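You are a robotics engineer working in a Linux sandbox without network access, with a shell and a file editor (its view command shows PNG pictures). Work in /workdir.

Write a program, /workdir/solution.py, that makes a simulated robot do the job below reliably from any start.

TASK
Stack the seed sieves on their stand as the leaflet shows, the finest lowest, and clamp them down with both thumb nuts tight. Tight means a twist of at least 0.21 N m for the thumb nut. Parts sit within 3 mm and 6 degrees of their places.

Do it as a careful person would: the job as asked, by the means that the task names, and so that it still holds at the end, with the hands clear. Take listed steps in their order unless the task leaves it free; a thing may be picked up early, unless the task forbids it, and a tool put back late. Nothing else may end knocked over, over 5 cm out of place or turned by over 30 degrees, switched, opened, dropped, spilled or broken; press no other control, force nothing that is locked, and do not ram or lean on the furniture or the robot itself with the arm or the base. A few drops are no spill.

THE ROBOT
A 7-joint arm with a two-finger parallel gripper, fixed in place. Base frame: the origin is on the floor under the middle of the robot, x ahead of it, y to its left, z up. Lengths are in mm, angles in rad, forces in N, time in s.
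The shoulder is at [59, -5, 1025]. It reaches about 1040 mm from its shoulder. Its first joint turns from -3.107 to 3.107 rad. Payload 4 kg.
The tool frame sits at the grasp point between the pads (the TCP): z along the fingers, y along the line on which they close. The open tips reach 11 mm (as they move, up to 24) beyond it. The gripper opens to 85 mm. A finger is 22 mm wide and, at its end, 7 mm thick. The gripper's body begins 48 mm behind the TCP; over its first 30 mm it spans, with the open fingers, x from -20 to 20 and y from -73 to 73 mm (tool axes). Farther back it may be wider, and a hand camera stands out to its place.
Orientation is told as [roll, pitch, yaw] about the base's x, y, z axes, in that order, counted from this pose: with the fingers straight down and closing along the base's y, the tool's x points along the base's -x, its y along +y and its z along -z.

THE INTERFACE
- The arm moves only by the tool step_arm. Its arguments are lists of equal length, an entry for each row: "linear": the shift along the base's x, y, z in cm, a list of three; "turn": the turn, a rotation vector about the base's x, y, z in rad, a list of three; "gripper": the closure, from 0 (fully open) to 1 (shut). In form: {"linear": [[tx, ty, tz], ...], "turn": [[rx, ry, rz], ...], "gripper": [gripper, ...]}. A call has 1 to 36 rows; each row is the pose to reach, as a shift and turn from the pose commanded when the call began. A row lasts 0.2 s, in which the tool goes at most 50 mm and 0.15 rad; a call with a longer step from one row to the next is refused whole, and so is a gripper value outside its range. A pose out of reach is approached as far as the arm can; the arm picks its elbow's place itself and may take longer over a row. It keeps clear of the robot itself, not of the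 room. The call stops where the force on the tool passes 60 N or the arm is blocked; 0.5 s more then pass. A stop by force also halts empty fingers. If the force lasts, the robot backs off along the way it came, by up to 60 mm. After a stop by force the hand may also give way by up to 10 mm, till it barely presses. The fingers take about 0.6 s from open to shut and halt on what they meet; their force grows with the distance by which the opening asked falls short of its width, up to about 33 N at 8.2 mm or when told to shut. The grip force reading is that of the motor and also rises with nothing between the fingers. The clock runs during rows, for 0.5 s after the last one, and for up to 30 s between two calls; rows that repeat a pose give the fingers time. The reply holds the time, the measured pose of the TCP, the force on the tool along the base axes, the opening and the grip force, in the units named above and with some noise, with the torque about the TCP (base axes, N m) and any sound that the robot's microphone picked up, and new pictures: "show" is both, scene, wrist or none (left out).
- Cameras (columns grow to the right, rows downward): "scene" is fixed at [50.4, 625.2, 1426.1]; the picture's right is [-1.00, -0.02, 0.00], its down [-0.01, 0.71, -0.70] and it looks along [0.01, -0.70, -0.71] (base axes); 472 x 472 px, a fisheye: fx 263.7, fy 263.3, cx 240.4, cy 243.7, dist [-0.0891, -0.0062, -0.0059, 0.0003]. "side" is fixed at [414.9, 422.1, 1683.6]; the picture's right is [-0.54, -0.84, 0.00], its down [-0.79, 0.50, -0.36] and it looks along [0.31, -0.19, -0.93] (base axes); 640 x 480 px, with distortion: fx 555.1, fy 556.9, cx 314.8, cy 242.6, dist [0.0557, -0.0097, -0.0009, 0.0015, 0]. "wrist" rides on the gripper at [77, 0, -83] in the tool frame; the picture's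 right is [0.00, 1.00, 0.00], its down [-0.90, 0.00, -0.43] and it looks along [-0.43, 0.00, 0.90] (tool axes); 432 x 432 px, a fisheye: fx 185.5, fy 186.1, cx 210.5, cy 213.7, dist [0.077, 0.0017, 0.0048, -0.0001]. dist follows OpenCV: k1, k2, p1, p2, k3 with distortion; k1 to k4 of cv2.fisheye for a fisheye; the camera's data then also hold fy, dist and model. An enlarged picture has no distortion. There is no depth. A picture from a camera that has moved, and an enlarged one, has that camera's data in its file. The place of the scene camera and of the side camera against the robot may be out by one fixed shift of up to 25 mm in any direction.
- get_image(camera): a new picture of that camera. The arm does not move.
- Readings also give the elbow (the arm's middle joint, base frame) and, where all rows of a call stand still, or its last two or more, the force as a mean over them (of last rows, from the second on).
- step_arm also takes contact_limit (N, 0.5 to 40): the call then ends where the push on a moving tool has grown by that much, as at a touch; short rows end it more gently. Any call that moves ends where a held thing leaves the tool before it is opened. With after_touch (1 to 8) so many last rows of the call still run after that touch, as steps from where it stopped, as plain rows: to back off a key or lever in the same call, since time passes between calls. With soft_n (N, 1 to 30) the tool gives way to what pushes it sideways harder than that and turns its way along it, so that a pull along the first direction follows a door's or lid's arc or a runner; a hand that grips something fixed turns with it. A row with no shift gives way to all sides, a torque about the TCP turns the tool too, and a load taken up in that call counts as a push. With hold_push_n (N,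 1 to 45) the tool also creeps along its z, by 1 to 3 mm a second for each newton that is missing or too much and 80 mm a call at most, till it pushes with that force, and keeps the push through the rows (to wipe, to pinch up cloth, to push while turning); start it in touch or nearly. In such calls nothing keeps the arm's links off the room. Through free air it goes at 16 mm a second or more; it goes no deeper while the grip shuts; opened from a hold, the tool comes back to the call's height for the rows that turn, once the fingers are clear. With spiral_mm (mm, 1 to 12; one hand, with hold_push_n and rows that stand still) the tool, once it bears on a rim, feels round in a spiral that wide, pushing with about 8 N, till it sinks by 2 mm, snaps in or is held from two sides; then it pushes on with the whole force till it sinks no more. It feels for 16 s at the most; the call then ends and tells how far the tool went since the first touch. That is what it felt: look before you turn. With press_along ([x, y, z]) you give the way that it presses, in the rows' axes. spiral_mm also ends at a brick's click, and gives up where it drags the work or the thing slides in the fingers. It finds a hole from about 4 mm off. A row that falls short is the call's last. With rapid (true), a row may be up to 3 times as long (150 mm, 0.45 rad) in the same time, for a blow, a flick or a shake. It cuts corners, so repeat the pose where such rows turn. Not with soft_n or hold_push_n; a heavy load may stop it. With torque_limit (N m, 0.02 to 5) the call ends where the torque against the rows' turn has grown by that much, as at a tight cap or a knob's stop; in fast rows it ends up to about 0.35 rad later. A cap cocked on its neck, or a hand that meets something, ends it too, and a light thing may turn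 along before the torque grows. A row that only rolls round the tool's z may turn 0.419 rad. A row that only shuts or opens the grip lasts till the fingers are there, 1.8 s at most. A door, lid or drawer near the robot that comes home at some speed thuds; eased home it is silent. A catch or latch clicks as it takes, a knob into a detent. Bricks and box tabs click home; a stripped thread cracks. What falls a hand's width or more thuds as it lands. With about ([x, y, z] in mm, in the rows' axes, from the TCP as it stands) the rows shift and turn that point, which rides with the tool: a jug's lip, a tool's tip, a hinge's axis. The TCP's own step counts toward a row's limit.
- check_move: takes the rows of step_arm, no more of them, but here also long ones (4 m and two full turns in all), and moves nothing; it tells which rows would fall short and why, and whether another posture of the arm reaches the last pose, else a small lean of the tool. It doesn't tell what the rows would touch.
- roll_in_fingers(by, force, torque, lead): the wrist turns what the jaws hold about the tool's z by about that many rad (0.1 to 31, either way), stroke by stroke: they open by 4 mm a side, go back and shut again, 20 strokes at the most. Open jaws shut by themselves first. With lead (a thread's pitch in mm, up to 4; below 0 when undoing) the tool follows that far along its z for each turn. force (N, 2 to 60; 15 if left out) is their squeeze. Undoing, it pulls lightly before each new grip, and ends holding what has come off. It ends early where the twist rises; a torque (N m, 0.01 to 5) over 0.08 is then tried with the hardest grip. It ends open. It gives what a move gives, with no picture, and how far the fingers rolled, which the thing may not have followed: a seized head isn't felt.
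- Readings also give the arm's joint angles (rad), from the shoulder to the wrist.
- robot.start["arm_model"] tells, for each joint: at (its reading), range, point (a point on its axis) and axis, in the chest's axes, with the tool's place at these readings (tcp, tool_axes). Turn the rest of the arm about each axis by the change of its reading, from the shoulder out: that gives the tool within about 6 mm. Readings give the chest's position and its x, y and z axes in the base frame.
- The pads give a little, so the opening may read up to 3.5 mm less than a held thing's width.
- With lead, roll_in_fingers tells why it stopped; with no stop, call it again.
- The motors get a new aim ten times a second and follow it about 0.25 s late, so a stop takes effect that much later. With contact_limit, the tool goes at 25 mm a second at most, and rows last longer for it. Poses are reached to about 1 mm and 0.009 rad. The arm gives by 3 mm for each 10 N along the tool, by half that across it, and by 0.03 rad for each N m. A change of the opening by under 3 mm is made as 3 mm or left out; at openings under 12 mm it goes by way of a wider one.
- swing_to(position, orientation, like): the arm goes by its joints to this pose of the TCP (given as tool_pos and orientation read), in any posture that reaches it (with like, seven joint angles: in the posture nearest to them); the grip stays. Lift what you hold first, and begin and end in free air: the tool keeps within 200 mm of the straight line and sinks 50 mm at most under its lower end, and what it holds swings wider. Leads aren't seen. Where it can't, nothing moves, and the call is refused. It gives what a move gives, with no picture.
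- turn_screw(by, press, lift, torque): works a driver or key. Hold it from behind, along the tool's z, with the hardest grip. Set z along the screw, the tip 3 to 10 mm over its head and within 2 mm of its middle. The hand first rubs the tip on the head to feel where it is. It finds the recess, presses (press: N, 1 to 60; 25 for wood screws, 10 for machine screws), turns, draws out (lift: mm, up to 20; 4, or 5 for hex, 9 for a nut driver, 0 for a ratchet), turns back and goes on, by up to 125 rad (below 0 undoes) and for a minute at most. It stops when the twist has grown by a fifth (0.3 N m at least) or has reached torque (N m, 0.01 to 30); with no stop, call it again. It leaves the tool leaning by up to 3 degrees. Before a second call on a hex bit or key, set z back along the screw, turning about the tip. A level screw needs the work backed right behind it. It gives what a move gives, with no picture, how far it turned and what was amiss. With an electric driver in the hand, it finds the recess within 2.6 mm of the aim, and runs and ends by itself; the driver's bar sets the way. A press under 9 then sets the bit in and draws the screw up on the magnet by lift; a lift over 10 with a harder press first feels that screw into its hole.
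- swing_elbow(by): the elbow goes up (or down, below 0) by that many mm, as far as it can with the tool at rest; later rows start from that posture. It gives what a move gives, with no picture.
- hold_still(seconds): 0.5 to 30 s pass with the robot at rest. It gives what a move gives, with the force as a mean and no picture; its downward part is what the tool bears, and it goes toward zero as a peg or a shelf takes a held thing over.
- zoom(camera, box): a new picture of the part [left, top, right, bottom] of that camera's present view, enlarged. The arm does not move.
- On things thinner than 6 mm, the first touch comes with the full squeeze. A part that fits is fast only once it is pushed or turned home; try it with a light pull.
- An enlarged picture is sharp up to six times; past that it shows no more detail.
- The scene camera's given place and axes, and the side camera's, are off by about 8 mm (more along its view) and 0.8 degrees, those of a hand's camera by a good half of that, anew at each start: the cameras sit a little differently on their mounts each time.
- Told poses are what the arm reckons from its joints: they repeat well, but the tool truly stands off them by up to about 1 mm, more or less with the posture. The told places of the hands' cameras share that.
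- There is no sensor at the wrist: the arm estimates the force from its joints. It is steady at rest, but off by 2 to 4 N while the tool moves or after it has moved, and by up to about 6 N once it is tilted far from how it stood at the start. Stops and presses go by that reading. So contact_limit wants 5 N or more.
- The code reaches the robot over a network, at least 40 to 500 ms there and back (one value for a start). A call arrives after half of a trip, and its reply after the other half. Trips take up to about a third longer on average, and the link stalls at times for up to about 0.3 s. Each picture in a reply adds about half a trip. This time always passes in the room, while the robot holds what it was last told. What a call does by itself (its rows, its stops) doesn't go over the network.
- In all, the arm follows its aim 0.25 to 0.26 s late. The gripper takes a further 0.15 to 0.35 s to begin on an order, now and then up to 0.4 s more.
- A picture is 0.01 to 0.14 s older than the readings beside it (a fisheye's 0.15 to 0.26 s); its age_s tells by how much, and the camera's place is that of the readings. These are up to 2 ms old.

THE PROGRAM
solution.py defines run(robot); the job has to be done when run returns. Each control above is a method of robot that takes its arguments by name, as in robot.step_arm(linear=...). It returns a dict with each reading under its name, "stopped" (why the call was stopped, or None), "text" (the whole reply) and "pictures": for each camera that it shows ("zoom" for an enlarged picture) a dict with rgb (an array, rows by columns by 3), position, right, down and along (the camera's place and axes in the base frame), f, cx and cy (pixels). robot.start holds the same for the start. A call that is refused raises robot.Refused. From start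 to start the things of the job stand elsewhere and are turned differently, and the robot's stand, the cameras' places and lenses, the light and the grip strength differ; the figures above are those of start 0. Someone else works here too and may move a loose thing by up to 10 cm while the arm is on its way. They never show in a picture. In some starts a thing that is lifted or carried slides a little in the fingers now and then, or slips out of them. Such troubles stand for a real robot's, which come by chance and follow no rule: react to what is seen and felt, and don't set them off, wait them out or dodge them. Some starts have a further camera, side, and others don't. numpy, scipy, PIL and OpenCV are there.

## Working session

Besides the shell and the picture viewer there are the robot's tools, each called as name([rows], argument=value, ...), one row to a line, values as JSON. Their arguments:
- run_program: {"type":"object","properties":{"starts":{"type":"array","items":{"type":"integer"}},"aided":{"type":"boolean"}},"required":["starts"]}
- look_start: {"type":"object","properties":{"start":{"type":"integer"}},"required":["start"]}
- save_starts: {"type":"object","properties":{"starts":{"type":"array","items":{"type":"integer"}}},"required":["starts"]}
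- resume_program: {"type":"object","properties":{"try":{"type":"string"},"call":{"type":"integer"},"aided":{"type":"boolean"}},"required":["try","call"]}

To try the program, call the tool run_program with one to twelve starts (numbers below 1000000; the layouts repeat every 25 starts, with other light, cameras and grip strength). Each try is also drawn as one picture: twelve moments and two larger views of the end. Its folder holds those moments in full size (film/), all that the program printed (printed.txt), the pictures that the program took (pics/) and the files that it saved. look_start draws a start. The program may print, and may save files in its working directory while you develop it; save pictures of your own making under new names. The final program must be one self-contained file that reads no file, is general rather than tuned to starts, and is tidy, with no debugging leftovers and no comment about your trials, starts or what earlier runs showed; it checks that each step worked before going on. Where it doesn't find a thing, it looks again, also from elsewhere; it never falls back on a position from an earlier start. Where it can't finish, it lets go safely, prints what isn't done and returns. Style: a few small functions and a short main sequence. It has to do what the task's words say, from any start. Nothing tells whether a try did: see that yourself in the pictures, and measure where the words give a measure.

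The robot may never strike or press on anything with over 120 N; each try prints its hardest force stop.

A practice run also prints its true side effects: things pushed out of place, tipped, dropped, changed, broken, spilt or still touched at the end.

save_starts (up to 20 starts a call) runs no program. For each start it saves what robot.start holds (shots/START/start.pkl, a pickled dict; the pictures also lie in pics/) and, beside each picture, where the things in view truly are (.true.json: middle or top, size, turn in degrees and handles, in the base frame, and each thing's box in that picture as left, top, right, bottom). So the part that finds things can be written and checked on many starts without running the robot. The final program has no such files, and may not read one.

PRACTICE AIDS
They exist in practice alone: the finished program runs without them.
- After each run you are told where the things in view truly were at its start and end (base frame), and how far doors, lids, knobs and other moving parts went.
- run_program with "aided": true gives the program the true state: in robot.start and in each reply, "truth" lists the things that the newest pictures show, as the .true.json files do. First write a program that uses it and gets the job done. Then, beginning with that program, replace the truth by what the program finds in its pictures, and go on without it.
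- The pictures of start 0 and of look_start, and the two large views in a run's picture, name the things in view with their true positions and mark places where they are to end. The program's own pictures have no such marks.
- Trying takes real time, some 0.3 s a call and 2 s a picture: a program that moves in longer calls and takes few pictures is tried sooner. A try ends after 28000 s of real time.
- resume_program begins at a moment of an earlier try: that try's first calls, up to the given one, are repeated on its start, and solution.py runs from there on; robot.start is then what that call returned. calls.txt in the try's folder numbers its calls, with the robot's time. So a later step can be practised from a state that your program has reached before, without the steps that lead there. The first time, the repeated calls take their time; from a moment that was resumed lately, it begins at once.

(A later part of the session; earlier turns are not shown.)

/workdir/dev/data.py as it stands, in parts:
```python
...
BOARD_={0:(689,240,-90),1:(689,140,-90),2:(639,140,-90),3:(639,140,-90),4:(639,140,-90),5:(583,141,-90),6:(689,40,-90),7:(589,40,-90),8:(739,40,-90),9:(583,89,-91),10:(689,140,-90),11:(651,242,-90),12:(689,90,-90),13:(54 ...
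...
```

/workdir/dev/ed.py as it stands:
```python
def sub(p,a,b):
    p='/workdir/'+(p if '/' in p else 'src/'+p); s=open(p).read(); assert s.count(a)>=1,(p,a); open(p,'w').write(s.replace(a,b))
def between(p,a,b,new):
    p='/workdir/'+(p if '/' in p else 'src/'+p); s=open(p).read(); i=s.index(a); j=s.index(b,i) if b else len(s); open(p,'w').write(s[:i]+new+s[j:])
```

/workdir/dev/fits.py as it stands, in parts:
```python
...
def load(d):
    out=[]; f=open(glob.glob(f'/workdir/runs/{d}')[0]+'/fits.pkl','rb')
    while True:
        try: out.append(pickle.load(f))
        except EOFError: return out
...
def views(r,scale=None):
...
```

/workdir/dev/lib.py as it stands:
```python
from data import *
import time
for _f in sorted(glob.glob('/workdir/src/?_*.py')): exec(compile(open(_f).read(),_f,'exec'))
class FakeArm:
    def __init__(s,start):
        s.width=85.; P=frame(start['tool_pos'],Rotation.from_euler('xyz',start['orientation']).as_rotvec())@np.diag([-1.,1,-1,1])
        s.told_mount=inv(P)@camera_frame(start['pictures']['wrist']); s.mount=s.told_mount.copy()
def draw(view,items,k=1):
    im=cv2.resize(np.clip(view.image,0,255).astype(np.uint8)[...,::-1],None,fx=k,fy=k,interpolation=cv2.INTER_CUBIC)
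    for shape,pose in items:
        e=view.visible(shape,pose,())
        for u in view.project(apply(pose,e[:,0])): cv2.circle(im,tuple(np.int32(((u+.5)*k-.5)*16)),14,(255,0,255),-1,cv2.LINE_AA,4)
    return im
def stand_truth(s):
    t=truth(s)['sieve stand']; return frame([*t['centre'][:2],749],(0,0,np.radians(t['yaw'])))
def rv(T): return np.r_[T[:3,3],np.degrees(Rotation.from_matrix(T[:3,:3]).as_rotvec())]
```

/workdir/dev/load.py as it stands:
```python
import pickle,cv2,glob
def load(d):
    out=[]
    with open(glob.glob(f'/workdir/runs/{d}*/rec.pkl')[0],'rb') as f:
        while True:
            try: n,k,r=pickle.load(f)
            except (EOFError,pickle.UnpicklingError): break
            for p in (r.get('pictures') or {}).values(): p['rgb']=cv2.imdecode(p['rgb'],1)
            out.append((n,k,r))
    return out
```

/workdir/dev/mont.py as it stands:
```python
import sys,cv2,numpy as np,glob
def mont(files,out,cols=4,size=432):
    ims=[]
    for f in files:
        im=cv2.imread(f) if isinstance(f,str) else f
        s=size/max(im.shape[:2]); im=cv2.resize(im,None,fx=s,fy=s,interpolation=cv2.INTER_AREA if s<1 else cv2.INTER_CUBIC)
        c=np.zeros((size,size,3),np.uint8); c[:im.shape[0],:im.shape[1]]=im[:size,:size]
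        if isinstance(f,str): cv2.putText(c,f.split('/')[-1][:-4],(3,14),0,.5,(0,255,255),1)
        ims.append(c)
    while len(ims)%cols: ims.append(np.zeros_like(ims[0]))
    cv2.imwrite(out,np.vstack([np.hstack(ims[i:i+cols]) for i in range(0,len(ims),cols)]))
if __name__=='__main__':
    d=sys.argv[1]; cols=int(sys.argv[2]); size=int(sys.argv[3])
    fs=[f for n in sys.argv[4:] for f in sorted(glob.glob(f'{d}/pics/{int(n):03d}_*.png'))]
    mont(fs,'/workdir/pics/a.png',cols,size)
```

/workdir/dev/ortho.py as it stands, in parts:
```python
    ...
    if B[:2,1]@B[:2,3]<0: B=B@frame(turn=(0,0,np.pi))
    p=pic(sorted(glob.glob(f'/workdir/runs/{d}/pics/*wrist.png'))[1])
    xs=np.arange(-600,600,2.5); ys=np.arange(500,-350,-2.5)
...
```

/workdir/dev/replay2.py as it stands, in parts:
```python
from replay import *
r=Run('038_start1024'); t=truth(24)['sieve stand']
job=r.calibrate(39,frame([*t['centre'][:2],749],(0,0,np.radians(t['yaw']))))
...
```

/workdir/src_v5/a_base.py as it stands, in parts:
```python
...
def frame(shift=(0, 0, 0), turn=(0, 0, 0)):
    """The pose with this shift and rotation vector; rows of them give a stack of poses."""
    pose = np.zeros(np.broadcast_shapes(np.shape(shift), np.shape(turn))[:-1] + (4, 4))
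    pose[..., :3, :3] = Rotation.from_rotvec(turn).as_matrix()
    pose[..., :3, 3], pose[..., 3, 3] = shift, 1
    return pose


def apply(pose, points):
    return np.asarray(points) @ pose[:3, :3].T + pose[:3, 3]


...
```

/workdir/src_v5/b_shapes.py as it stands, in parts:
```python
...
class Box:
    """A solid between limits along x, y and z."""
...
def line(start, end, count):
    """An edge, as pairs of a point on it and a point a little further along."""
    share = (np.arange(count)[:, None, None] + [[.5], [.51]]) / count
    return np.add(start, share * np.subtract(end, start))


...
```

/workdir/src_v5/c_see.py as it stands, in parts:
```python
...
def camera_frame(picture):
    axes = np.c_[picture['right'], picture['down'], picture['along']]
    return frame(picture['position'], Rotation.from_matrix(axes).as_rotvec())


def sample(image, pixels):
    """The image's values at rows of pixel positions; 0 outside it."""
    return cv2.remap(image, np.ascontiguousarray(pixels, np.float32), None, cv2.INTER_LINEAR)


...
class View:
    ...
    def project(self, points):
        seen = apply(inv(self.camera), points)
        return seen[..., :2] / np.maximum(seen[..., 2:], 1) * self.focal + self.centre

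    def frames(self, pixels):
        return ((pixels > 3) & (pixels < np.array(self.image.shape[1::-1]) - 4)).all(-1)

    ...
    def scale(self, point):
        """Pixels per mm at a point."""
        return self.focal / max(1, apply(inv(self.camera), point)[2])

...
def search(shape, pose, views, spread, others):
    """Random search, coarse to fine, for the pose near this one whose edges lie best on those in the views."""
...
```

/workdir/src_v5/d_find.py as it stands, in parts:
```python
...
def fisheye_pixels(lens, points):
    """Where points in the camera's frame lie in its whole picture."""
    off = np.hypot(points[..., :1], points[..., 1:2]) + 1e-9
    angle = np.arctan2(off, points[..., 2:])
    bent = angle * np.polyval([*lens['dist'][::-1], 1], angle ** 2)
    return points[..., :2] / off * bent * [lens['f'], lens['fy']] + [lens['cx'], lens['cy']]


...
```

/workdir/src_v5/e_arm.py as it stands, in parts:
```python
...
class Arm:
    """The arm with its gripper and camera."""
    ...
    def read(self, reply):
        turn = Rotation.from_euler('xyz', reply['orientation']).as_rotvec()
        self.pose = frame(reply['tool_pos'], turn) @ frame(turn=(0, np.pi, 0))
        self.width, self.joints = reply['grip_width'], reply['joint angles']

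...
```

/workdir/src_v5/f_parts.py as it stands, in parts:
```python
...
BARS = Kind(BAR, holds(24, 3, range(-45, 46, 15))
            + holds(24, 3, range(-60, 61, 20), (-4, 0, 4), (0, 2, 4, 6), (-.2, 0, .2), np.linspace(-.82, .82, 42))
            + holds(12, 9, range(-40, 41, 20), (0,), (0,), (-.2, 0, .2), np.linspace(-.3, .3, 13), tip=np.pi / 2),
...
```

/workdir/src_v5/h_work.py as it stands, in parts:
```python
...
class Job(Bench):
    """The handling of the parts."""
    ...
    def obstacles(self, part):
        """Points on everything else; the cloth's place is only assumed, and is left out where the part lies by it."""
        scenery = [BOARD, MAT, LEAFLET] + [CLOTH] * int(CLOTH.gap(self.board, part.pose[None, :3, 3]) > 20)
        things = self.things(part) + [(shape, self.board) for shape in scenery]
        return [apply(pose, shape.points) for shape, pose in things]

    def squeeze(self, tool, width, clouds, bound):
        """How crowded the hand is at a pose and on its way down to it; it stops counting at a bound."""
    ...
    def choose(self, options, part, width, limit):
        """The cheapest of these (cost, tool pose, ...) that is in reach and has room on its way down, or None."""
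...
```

```bash
cd /workdir && cat runs/038_start1022/printed.txt; for d in 035_start322 035_start347 033_start297; do echo == $d; awk '/ADVANCE clamp/{f=1} /ADVANCE first/{f=0} f' runs/$d/log.txt | grep -v "check_stand\|over target\|inspect_load" | cut -c1-190; done; grep -l "cannot get" runs/03*/printed.txt
```

```text
yellow sieve: stopped in row 4: the held thing left the tool; the commanded pose is now the measured one
clamp bar: the hand cannot get at it
clamp bar: the hand cannot get at it
The sieves are stacked and both thumb nuts are tight.
== 035_start322
[270   554] ADVANCE clamp bar j [-0.1  1.   0.   0.4 -0.   1.7  1. ]
[276   566]   fit#44 inspect BAR q 0.90 moved [-0.2 -0.  -0.2 -0.   0.   0. ] tilt 0.1 err [-0.5  1.6  0.1] true tilt 0 clamp bar
[276   566]   off place [  91.2  207.7 -170.2]
[287   592]   hold [60.  -1.3 22.9 14.9  0.   0. ] flat False 24 tool [866.1  72.9 770.1] 14.9 13s
[291   619]   fit#46 pick BAR q 0.91 moved [ 0.3  0.4  0.6  4.  -0.  -0. ] tilt 4.0 err [-0.1  1.4  0.7] true tilt 0 clamp bar
[296   633]   width 24.7 force 44.0
[296   633] PARK clamp bar j [ 0.1  1.1  0.4  0.2 -0.4  1.6 -1.5]
[296   633]   park [762.2 218.7 780.7] tool tilt 17.0 part tilt 2.0
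[300   652]     step_arm stopped in row 18: the force on the tool changed by as much as was ask   [762.8, 218.9, 778.5] F [-2.1, -1.0, -0.2] w 24.7
[304   658] ADVANCE clamp bar j [ 0.2  1.1  0.2  0.2 -0.5  1.8 -0.2]
[310   670]   fit#47 inspect BAR q 0.89 moved [-0.9  4.7 -0.4  0.   0.3 -0.5] tilt 0.3 err [-0.9  1.5  0.6] true tilt 0 clamp bar
[310   670]   off place [ -58.3  267.  -161.6]
[310   670]   hold [ 0.   0.  20.7 -0.   0.   0. ] flat True 24 tool [702.2 224.5 776.2] 0.3 1s
[314   684]   fit#48 pick BAR q 0.96 moved [-0.2 -0.  -0.7  0.1  0.1 -0. ] tilt 0.4 err [-1.2  1.5 -0.1] true tilt 0 clamp bar
[317   693]   width 24.0 force 43.5
[329   707]     step_arm stopped in row 7: the force on the tool changed by as much as was aske   [693.2, -49.3, 960.5] F [0.1, -0.5, 1.3] w 24.0
[340   724] ADVANCE clamp bar j [ 0.   0.9  0.4  0.7 -0.3  1.6 -0. ]
[346   734]   fit#54 inspect BAR q 0.86 moved [-0.  -0.8 -0.3 -0.6  0.1  0.1] tilt 0.1 err [-0.2  0.7  0.3] true tilt 0 clamp bar
[346   734]   off place [ 1.1 -0.8 -0.4]
== 035_start347
[265   491] ADVANCE clamp bar j [ 0.   1.1  0.5  0.4 -0.4  1.8  1.1]
[273   508]   fit#44 inspect BAR q 0.60 moved [-0.2 -0.1  0.9  0.  -0.2  0. ] tilt 0.3 err [ 0.5 -0.8  1.7] true tilt 0 clamp bar
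[273   508]   off place [  90.5  207.6 -168.4]
[283   535]   hold [60.  -1.3 22.9 14.9  0.   0. ] flat False 24 tool [867.   70.6 771.9] 14.9 10s
[287   558]   fit#46 pick BAR q 0.97 moved [-0.4  0.1 -1.3  3.4  0.2  0. ] tilt 3.4 err [ 0.5 -0.4  0.4] true tilt 0 clamp bar
[291   568]   width 25.2 force 34.7
[291   568] PARK clamp bar j [ 0.1  1.1  0.3  0.2 -0.2  1.5 -1.5]
[291   568]   park [730.1 271.7 781.2] tool tilt 0.0 part tilt 15.0
[296   590]     step_arm stopped in row 16: the force on the tool changed by as much as was ask   [730.2, 271.6, 780.5] F [-1.0, -0.4, 0.2] w 25.2
[300   595] ADVANCE clamp bar j [ 0.4  1.1  0.   0.2 -0.   1.8  0.7]
[306   606]   fit#47 inspect BAR q 0.80 moved [-0.9  3.1 -0.3  0.   0.1  0.2] tilt 0.1 err [ 1.1 -0.8  0.6] true tilt 0 clamp bar
[306   606]   off place [ -64.7  261.  -161. ]
[306   606]   hold [ 0.   0.  20.7 -0.   0.   0. ] flat True 24 tool [701.1 218.2 776.3] 0.1 1s
[310   618]   fit#48 pick BAR q 0.83 moved [-0.7  0.2 -1.3  0.5  0.6 -0.1] tilt 0.9 err [ 0.6 -1.3 -0.7] true tilt 0 clamp bar
[313   627]   width 24.1 force 34.7
[329   647] ADVANCE clamp bar j [ 0.   0.9  0.4  0.7 -0.3  1.6 -0. ]
[335   657]   fit#53 inspect BAR q 0.85 moved [ 0.8  0.2  0.5  0.6 -0.4  0.1] tilt 0.3 err [ 0.5 -0.2  0.6] true tilt 0 clamp bar
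[335   657]   off place [ 0.9 -0.   0.3]
== 033_start297
[266   566] ADVANCE clamp bar j [-0.1  1.   0.   0.4 -0.   1.7  1. ]
[272   578]   fit#44 inspect BAR q 0.77 moved [ 0.3 -0.3  0.6 -0.   0.2  0.2] tilt 0.6 err [0.1 0.  1.2] true tilt 0 clamp bar
[272   578]   off place [  91.2  206.9 -169.4]
[282   606]   hold [60.  -1.3 22.9 14.9  0.   0. ] flat False 24 tool [866.7  71.  770.5] 14.9 12s
[286   632]   fit#46 pick BAR q 0.95 moved [-0.5  1.  -0.   5.1 -0.4 -0.1] tilt 5.1 err [1.  0.6 1.2] true tilt 0 clamp bar
[291   645]   width 25.2 force 33.6
[291   645] PARK clamp bar j [ 0.1  1.1  0.4  0.2 -0.4  1.6 -1.5]
[291   645]   park [763.3 218.1 782.2] tool tilt 17.0 part tilt 2.0
[295   664]     step_arm stopped in row 20: the force on the tool changed by as much as was ask   [763.5, 217.5, 779.0] F [0.0, -1.6, 1.0] w 25.2
[299   670] ADVANCE clamp bar j [ 0.2  1.1  0.2  0.2 -0.5  1.8 -0.2]
[305   681]   fit#47 inspect BAR q 0.67 moved [-1.1  6.6  0.7 -0.  -0.1 -0.2] tilt 0.1 err [-0.2  1.   2.2] true tilt 0 clamp bar
[305   681]   off place [ -51.3  266.6 -160.4]
[305   681]   hold [ 0.   0.  20.7 -0.   0.   0. ] flat True 24 tool [702.8 225.  777.9] 0.1 1s
[309   702]   fit#48 pick BAR q 0.95 moved [ 0.4 -0.4 -1.4 -0.1  0.4 -0.1] tilt 0.4 err [0.2 0.5 0.8] true tilt 0 clamp bar
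[312   712]   width 24.1 force 34.0
[324   728]     step_arm stopped in row 20: the force on the tool changed by as much as was ask   [693.2, -47.2, 939.8] F [-1.8, -0.4, 0.3] w 24.1
[328   732] ADVANCE clamp bar j [ 0.1  0.9  0.4  0.7 -0.3  1.6 -0. ]
[334   743]   fit#53 inspect BAR q 0.74 moved [-2.7  1.  -1.   1.4 -0.4  0.2] tilt 0.0 err [ 0.2 -0.1  1.3] true tilt 0 clamp bar
[334   743]   off place [-1.4  0.5  0.1]
runs/036_start305/printed.txt
runs/038_start1022/printed.txt
```

```bash
cd /workdir/dev && export OMP_NUM_THREADS=1 OPENBLAS_NUM_THREADS=1 && cat ../runs/036_start305/printed.txt | sort | uniq -c; cat > p9.py <<'E'
from fits import *
import lib
st=pickle.load(open('/workdir/shots/22/start.pkl','rb'))
class R:
    def __init__(s,start): s.start=start
L=load('035_start322'); sc=[r for r in L if r['label']=='scan'][-1]; bar=[r for r in L if r['i']==44][0]['pose']
arm=Arm(R(st)); job=Job(arm); rnd=np.random.default_rng(1)
print('shoulder',arm.shoulder,'bar in board',apply(inv(sc['board']),bar[:3,3]))
for p in job.parts[:6]: p.done=True; p.pose=np.eye(4)
job.stand=frame((-35,3,0))@sc['stand']; part=job.parts[6]
for dx,dz,db in ((0,0,0),(2,0,0),(0,-1.5,0),(0,0,3),(5,0,0),(10,0,0),(20,0,0),(-4,0,0)):
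    job.board=frame((db,0,0))@sc['board']; job.board[2,3]=job.stand[2,3]; part.pose=frame((dx,0,dz))@bar; out=[]
    ways=[(part.pose@turn@h.tool,h) for turn,h in product(part.kind.turns,part.kind.holds) if h.width==24]
    options=[(h.cost,tool,h) for tool,h in ways]; t=time.time()
    c=job.choose(options,part,24,400)
    print((dx,dz,db),c and (lib.rv(c[1].tool@frame(turn=(np.pi,0,0))),round(job.squeeze(c[0],24,job.obstacles(part),1e4),1)),f'{time.time()-t:.0f}s',flush=True)
E
python p9.py
```

```text
      1 Stopped: the lid did not get to its place. Not done: lid, clamp bar, first thumb nut, second thumb nut
      1 catch pan: stopped in row 5: the held thing left the tool; the commanded pose is now the measured one
      1 lid: stopped in row 6: the held thing left the tool; the commanded pose is now the measured one
     13 lid: the hand cannot get at it
shoulder [  60.1    -0.18 1024.9 ] bar in board [-94.74 175.63  -1.59]
(0, 0, 0) (array([60.  , -1.3 , 22.91, 14.9 ,  0.  ,  0.  ]), np.float64(14.5)) 11s
(2, 0, 0) (array([-40.  ,   1.3 ,  22.91, -14.9 ,   0.  ,   0.  ]), np.float64(14.8)) 11s
(0, -1.5, 0) None 10s
(0, 0, 3) None 11s
(5, 0, 0) (array([60.  , -5.3 , 22.91, 14.9 ,  0.  ,  0.  ]), np.float64(13.0)) 11s
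(10, 0, 0) (array([-40.  ,   9.3 ,  22.91, -14.9 ,   0.  ,   0.  ]), np.float64(15.4)) 12s
(20, 0, 0) (array([  0.  ,   9.95,  22.24, -17.19,   0.  ,   0.  ]), np.float64(190.0)) 12s
(-4, 0, 0) None 11s
```

```bash
cd /workdir/dev && export OMP_NUM_THREADS=1 OPENBLAS_NUM_THREADS=1 && python - <<'E'
from ed import *
sub('f_parts.py',"(-4, 0, 4), (0, 2, 4, 6), (-.2, 0, .2), np.linspace(-.82, .82, 42))","(-4, 0, 4), range(0, 9, 2), (-.2, 0, .2), np.linspace(-.82, .82, 42))")
sub('dev/p9.py',"24,400)","24,20)")
sub('dev/p9.py',"(-4,0,0))","(-4,0,0),(0,-2.5,0),(-8,-1,0),(15,-1,0),(30,0,0))")
E
python p9.py
```

```text
shoulder [  60.1    -0.18 1024.9 ] bar in board [-94.74 175.63  -1.59]
(0, 0, 0) (array([60.  , -1.81, 24.84, 14.9 ,  0.  ,  0.  ]), np.float64(6.2)) 12s
(2, 0, 0) (array([60.  , -1.81, 24.84, 14.9 ,  0.  ,  0.  ]), np.float64(3.5)) 10s
(0, -1.5, 0) (array([60.  , -1.81, 24.84, 14.9 ,  0.  ,  0.  ]), np.float64(11.8)) 13s
(0, 0, 3) None 13s
(5, 0, 0) (array([60.  , -5.81, 24.84, 14.9 ,  0.  ,  0.  ]), np.float64(4.0)) 8s
(10, 0, 0) (array([60.  , -9.81, 24.84, 14.9 ,  0.  ,  0.  ]), np.float64(3.4)) 10s
(20, 0, 0) (array([  0.  ,  10.54,  24.15, -17.19,   0.  ,   0.  ]), np.float64(6.5)) 11s
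(-4, 0, 0) None 13s
(0, -2.5, 0) None 12s
(-8, -1, 0) None 13s
(15, -1, 0) (array([-20.  ,   6.54,  24.15, -17.19,   0.  ,   0.  ]), np.float64(16.5)) 13s
(30, 0, 0) None 13s
```

```bash
cd /workdir && awk '/ADVANCE lid/{f=1} f' runs/036_start305/log.txt | head -32 | cut -c1-220; cd dev; export OMP_NUM_THREADS=1 OPENBLAS_NUM_THREADS=1; cat raw.py; grep -n "left the tool" ../runs/036_start305/all.txt | cut -c1-160
```

```text
[281   552] ADVANCE lid j [-0.   0.6 -0.4  1.3  0.2  1.3  0.8]
[287   566]   fit#40 inspect LID q 0.82 moved [-0.3  0.1 -0.7 -0.3  0.7  0.1] tilt 0.2 err [0.1 0.3 0.5] true tilt 0 sieve lid
[287   566]   off place [  47.  -109.  -136.2]
[287   566]   hold [ 0.   0.  24.1 -0.   0.   0. ] flat True 26 tool [603.1   6.2 785.5] 0.2 1s
[291   579]   fit#41 pick LID q 0.95 moved [-0.2  0.4  1.4 -0.1 -0.3  2.8] tilt 0.2 err [0.4 0.5 1.9] true tilt 0 sieve lid
[294   588]     step_arm stopped in row 6: the held thing left the tool; the commanded pose is  thud  [603.3, 6.7, 956.9] F [-3.2, 1.6, 1.6] w 0.0
[294   588] !!! TROUBLE in pick stopped in row 6: the held thing left the tool; the commanded pose is now the measured one
[294   588] RECOVER j [-0.2  0.6 -0.3  1.3  0.2  1.2 -0.1]
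[326   610]   overview#42
[326   610] survey 31s [('lid', [556.0, 116.0, 889.0]), ('clamp', [440.0, 59.0, 755.0]), ('first', [620.0, 404.0, 758.0]), ('secon', [507.0, -51.0, 758.0])]
[326   610] ADVANCE lid j [ 0.2  0.5 -0.4  1.2  0.2  1.3 -0.2]
[332   653]   fit#43 inspect LID q 1.00 moved [ 0.3 -0.8  0.7  3.3  0.9  0.1] tilt 3.8 err [ 0.5  0.3 12.7] true tilt 0 red sieve
[332   653]   off place [ 0.4  0.7 -9.2]
[332   653] !!! TROUBLE in pick the hand cannot get at it
[332   653] RECOVER j [-0.1  0.6 -0.7  1.4  0.4  1.3  0.7]
[363   672]   overview#44
[363   672] survey 15s [('lid', [556.0, 116.0, 889.0]), ('clamp', [440.0, 59.0, 755.0]), ('first', [620.0, 405.0, 757.0]), ('secon', [507.0, -51.0, 758.0])]
[363   672] ADVANCE lid j [ 0.1  0.4 -0.5  1.3  0.2  1.3 -0.2]
[369   700]   fit#45 inspect LID q 1.00 moved [ 0.3 -0.  -0.1  0.1  0.7 -0. ] tilt 2.7 err [ 0.6  0.1 13.1] true tilt 0 red sieve
[369   700]   off place [ 0.6  0.2 -8.7]
[369   700] !!! TROUBLE in pick the hand cannot get at it
[369   700] RECOVER j [-0.2  0.6 -0.7  1.4  0.4  1.3  0.7]
[400   719]   overview#46
[400   719] survey 24s [('lid', [556.0, 116.0, 891.0]), ('clamp', [440.0, 59.0, 756.0]), ('first', [620.0, 404.0, 757.0]), ('secon', [507.0, -50.0, 759.0])]
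[400   719] ADVANCE lid j [ 0.1  0.4 -0.5  1.4  0.2  1.2 -0.2]
[408   759]   fit#47 inspect LID q 0.94 moved [ 0.   0.3  0.7 -0.2 -1.3 -0. ] tilt 1.7 err [ 0.4 -0.1 13.9] true tilt 0 red sieve
[408   759]   off place [ 0.4  1.7 -8.1]
[408   759] !!! TROUBLE in pick the hand cannot get at it
[408   759] RECOVER j [ 0.1  0.5 -0.2  1.4  0.1  1.3  0.9]
[439   780]   overview#48
[439   780] survey 16s [('lid', [556.0, 116.0, 889.0]), ('clamp', [440.0, 59.0, 756.0]), ('first', [620.0, 404.0, 757.0]), ('secon', [507.0, -51.0, 758.0])]
[439   780] ADVANCE lid j [ 0.5  0.6 -0.1  0.9  0.1  1.5 -0. ]
from fits import *
ims=[]
for a in sys.argv[3:]:
    d,ii=a.split(':'); R={r['i']:r for r in load('*'+d)}
    for i in ii.split(','):
        r=R[int(i)]
        for v,raw in zip(views(r),r['views']):
            im=cv2.imdecode(raw[0],1)[...,::-1]
            c=v.project(r['pose'][:3,3]); h=int(v.scale(r['pose'][:3,3])*(globals()[r['shape']].size+6))
            im=cv2.getRectSubPix(np.ascontiguousarray(im),(2*h,2*h),tuple(map(float,c)))
            im=cv2.resize(im,(400,400),interpolation=cv2.INTER_CUBIC)
            cv2.putText(im,f"{d[-3:]}#{i} q{r['q']:.2f} {2*h}px",(3,18),0,.6,(0,255,255),2); ims.append(im)
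mont(ims,'/workdir/pics/a.png',int(sys.argv[1]),int(sys.argv[2]))
70:70 132.7 pick step_arm 7 [  0.    0.  206.1] [498.4, 275.3, 940.1] [-0.002, -0.007, -2.618] [-1.7, 0.1, 1.1] [0.01, -0.43, -0.07] 0.0 [0.213, 0.667, -0.613, 
294:294 588.1 pick step_arm 7 [  0.    0.  205.7] [603.3, 6.7, 956.9] [0.002, 0.005, -3.14] [-3.2, 1.6, 1.6] [-0.18, -0.72, 0.08] 0.0 [-0.152, 0.642, -0.297, 1.
```

```bash
cd /workdir/dev; export OMP_NUM_THREADS=1 OPENBLAS_NUM_THREADS=1; cat > lidv.py <<'E'
from fits import *
L=load('036_start305'); ov=[r for r in L if r['i']==42][0]
t=[t for t in ov['truth'] if t['name']=='sieve lid'][0]; print(t)
ims=[]
for v,raw in zip(views(ov),ov['views']):
    c=v.project(np.array(t['centre']))
    if v.frames(c):
        im=cv2.imdecode(raw[0],1)[...,::-1]; h=int(v.scale(np.array(t['centre']))*50)
        ims.append(cv2.resize(cv2.getRectSubPix(np.ascontiguousarray(im),(2*h,2*h),tuple(map(float,c))),(300,300),interpolation=cv2.INTER_CUBIC))
mont(ims[:8],'/workdir/pics/a.png',4,300)
E
python lidv.py
```

```text
{'name': 'sieve lid', 'centre': [602.0, 3.0, 761.0], 'size': [58.0, 58.0, 24.0], 'yaw': -89.0, 'tilt': 0, 'foot_top_z': [749.0, 773.0]}
```

View /workdir/pics/a.png

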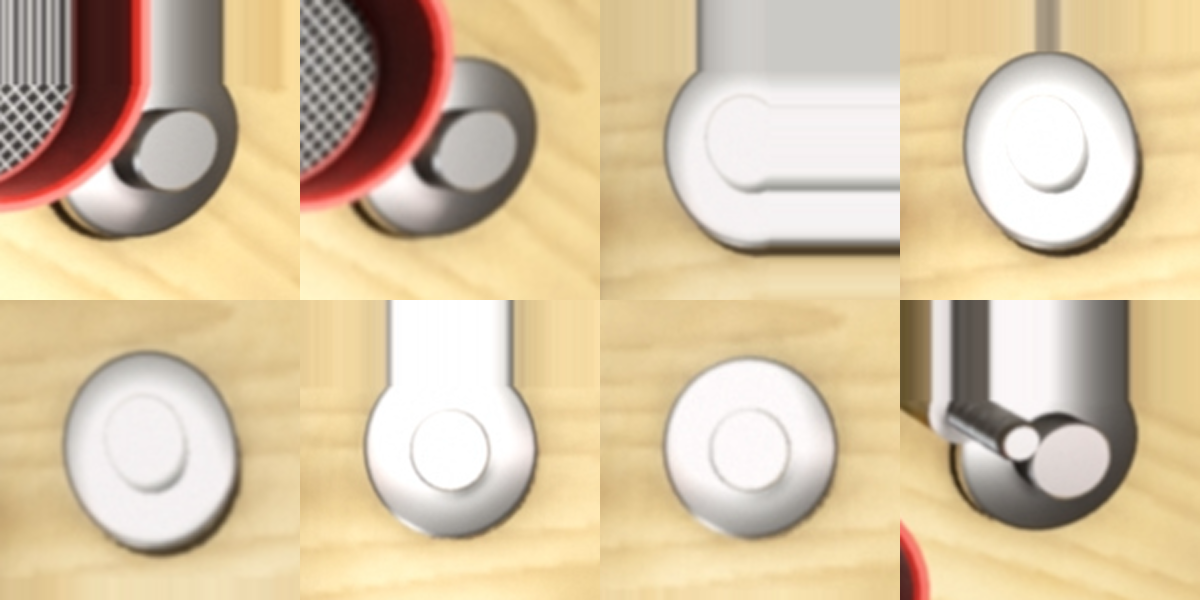

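```bash
cd /workdir; export OMP_NUM_THREADS=1 OPENBLAS_NUM_THREADS=1; cat > dev/drops.py <<'E'
import glob,re,pickle,numpy as np,sys
sys.path.insert(0,'dev')
from data import BOARD_
n=0
for d in sorted(glob.glob('runs/0[23]*')):
    if not glob.glob(d+'/log.txt') or not glob.glob(d+'/fits.pkl'): continue
    n+=1; L=open(d+'/log.txt').read().split('\n'); cur=None; want=[]; pending=None
    for l in L:
        m=re.search(r'ADVANCE (.*) j',l)
        if m: cur=m.group(1)
        if 'TROUBLE' in l and ('left the tool' in l or 'not in the fingers' in l): pending=cur
        m=re.search(r'overview#(\d+)',l)
        if m and pending: want.append((int(m.group(1)),pending)); pending=None
    if not want: continue
    f=open(d+'/fits.pkl','rb'); R={}
    while True:
        try: r=pickle.load(f); R[r['i']]=r.get('truth')
        except EOFError: break
    bx,by,yaw=BOARD_[int(d.split('start')[1])%25]; a=np.radians(yaw); M=np.array([[np.cos(a),np.sin(a)],[-np.sin(a),np.cos(a)]])
    for i,name in want:
        key={'lid':'sieve lid'}.get(name,'thumb nut' if 'nut' in name else name)
        print(name[-9:],d[5:],[(*(M@(np.array(t['centre'][:2])-[bx,by])).round().tolist(),t['centre'][2],t.get('tilt')) for t in R.get(i) or [] if t['name']==key and 'centre' in t])
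print(n)
E
python dev/drops.py | sort | grep -v "sieve\|ieve " 
```

```text
96
catch pan 023_start8 [(-52.0, -115.0, 764.0, 180)]
catch pan 025_start232 [(-115.0, -101.0, 764.0, 0)]
catch pan 031_start264 [(-144.0, -39.0, 764.0, 0)]
catch pan 031_start269 [(-0.0, -9.0, 780.0, 0)]
catch pan 036_start305 [(-154.0, -67.0, 764.0, 0)]
catch pan 036_start324 [(-8.0, -23.0, 780.0, 0)]
catch pan 037_start305 [(-179.0, -70.0, 764.0, 0)]
catch pan 037_start306 [(-70.0, -102.0, 764.0, 0)]
catch pan 037_start329 [(-171.0, -65.0, 779.0, 90)]
clamp bar 024_start215 [(173.0, 47.0, 755.0, 0)]
lid 033_start276 [(210.0, -54.0, 761.0, 0)]
lid 036_start305 [(138.0, 19.0, 761.0, 0)]
lid 037_start319 [(137.0, 21.0, 761.0, 0)]
thumb nut 023_start8 [(-56.0, -10.0, 930.0, 0), (131.0, -68.0, 764.0, 90)]
thumb nut 024_start220 [(-301.0, 108.0, 749.0, 176), (206.0, -15.0, 757.0, 0)]
thumb nut 031_start268 [(-56.0, -10.0, 930.0, 0), (297.0, -73.0, 749.0, 176)]
thumb nut 031_start270 [(-164.0, -2.0, 757.0, 0), (210.0, -12.0, 757.0, 0)]
thumb nut 033_start213 [(-56.0, -11.0, 930.0, 0), (199.0, -35.0, 757.0, 0)]
thumb nut 033_start213 [(-56.0, -11.0, 930.0, 0), (221.0, -59.0, 757.0, 180)]
thumb nut 033_start213 [(-56.0, -11.0, 930.0, 0), (221.0, -62.0, 757.0, 180)]
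thumb nut 036_start302 [(-18.0, -113.0, 757.0, 0), (230.0, -115.0, 757.0, 0)]
thumb nut 036_start304 [(-57.0, -10.0, 930.0, 0), (319.0, -65.0, 748.0, 0)]
thumb nut 036_start350 [(-57.0, -10.0, 930.0, 0), (66.0, -94.0, 757.0, 180)]
thumb nut 037_start319 [(-146.0, -143.0, 757.0, 180), (194.0, -36.0, 757.0, 0)]
thumb nut 037_start327 [(-70.0, -145.0, 757.0, 180), (230.0, -115.0, 757.0, 0)]
```

```bash
cd /workdir/dev; export OMP_NUM_THREADS=1 OPENBLAS_NUM_THREADS=1; cat > rack.py <<'E'
from lib import *
def pic(path):
    j=json.load(open(path[:-3]+'json')); j['rgb']=cv2.imread(path); return j
RK=[Box((400,560),(50,340),(-8,60)),Box((400,560),(50,340),(120,200))]
ims=[]
for d,k in (('038_start1012',1),('038_start1007',2),('038_start1015',1),('038_start1002',1),('038_start1024',2),('038_start1020',1)):
    s=int(d.split('start')[1])%25; B=frame([*BOARD_[s][:2],749],(0,0,np.radians(BOARD_[s][2])))
    if B[:2,1]@B[:2,3]<0: B=B@frame(turn=(0,0,np.pi))
    p=pic(sorted(glob.glob(f'/workdir/runs/{d}/pics/*wrist.png'))[k]); C=inv(B)@camera_frame(p); print(d,C[:3,3])
    # project onto the upright plane x=450
    ys=np.arange(-50,450,1.25); zs=np.arange(350,-50,-1.25); Y,Z=np.meshgrid(ys,zs)
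    im=sample(p['rgb'],fisheye_pixels(p,apply(inv(C),np.dstack([0*Y+440,Y,Z]))))
    for z in (0,100,200,300): cv2.line(im,(0,int((350-z)/1.25)),(400,int((350-z)/1.25)),(255,0,255),1); cv2.putText(im,str(z),(2,int((350-z)/1.25)-2),0,.4,(255,0,255))
    ims.append(im)
cv2.imwrite('/workdir/pics/a.png',np.vstack([np.hstack(ims[:3]),np.hstack(ims[3:])]))
E
python rack.py
```

```text
038_start1012 [ 321.  -101.9  506.5]
038_start1007 [-68.8  34.7 505.5]
038_start1015 [ 67.25 -20.01 506.8 ]
038_start1002 [ 70.8  -8.1 506.4]
038_start1024 [-65.1 -92.9 505.2]
038_start1020 [-188.   -14.5  506.1]
```

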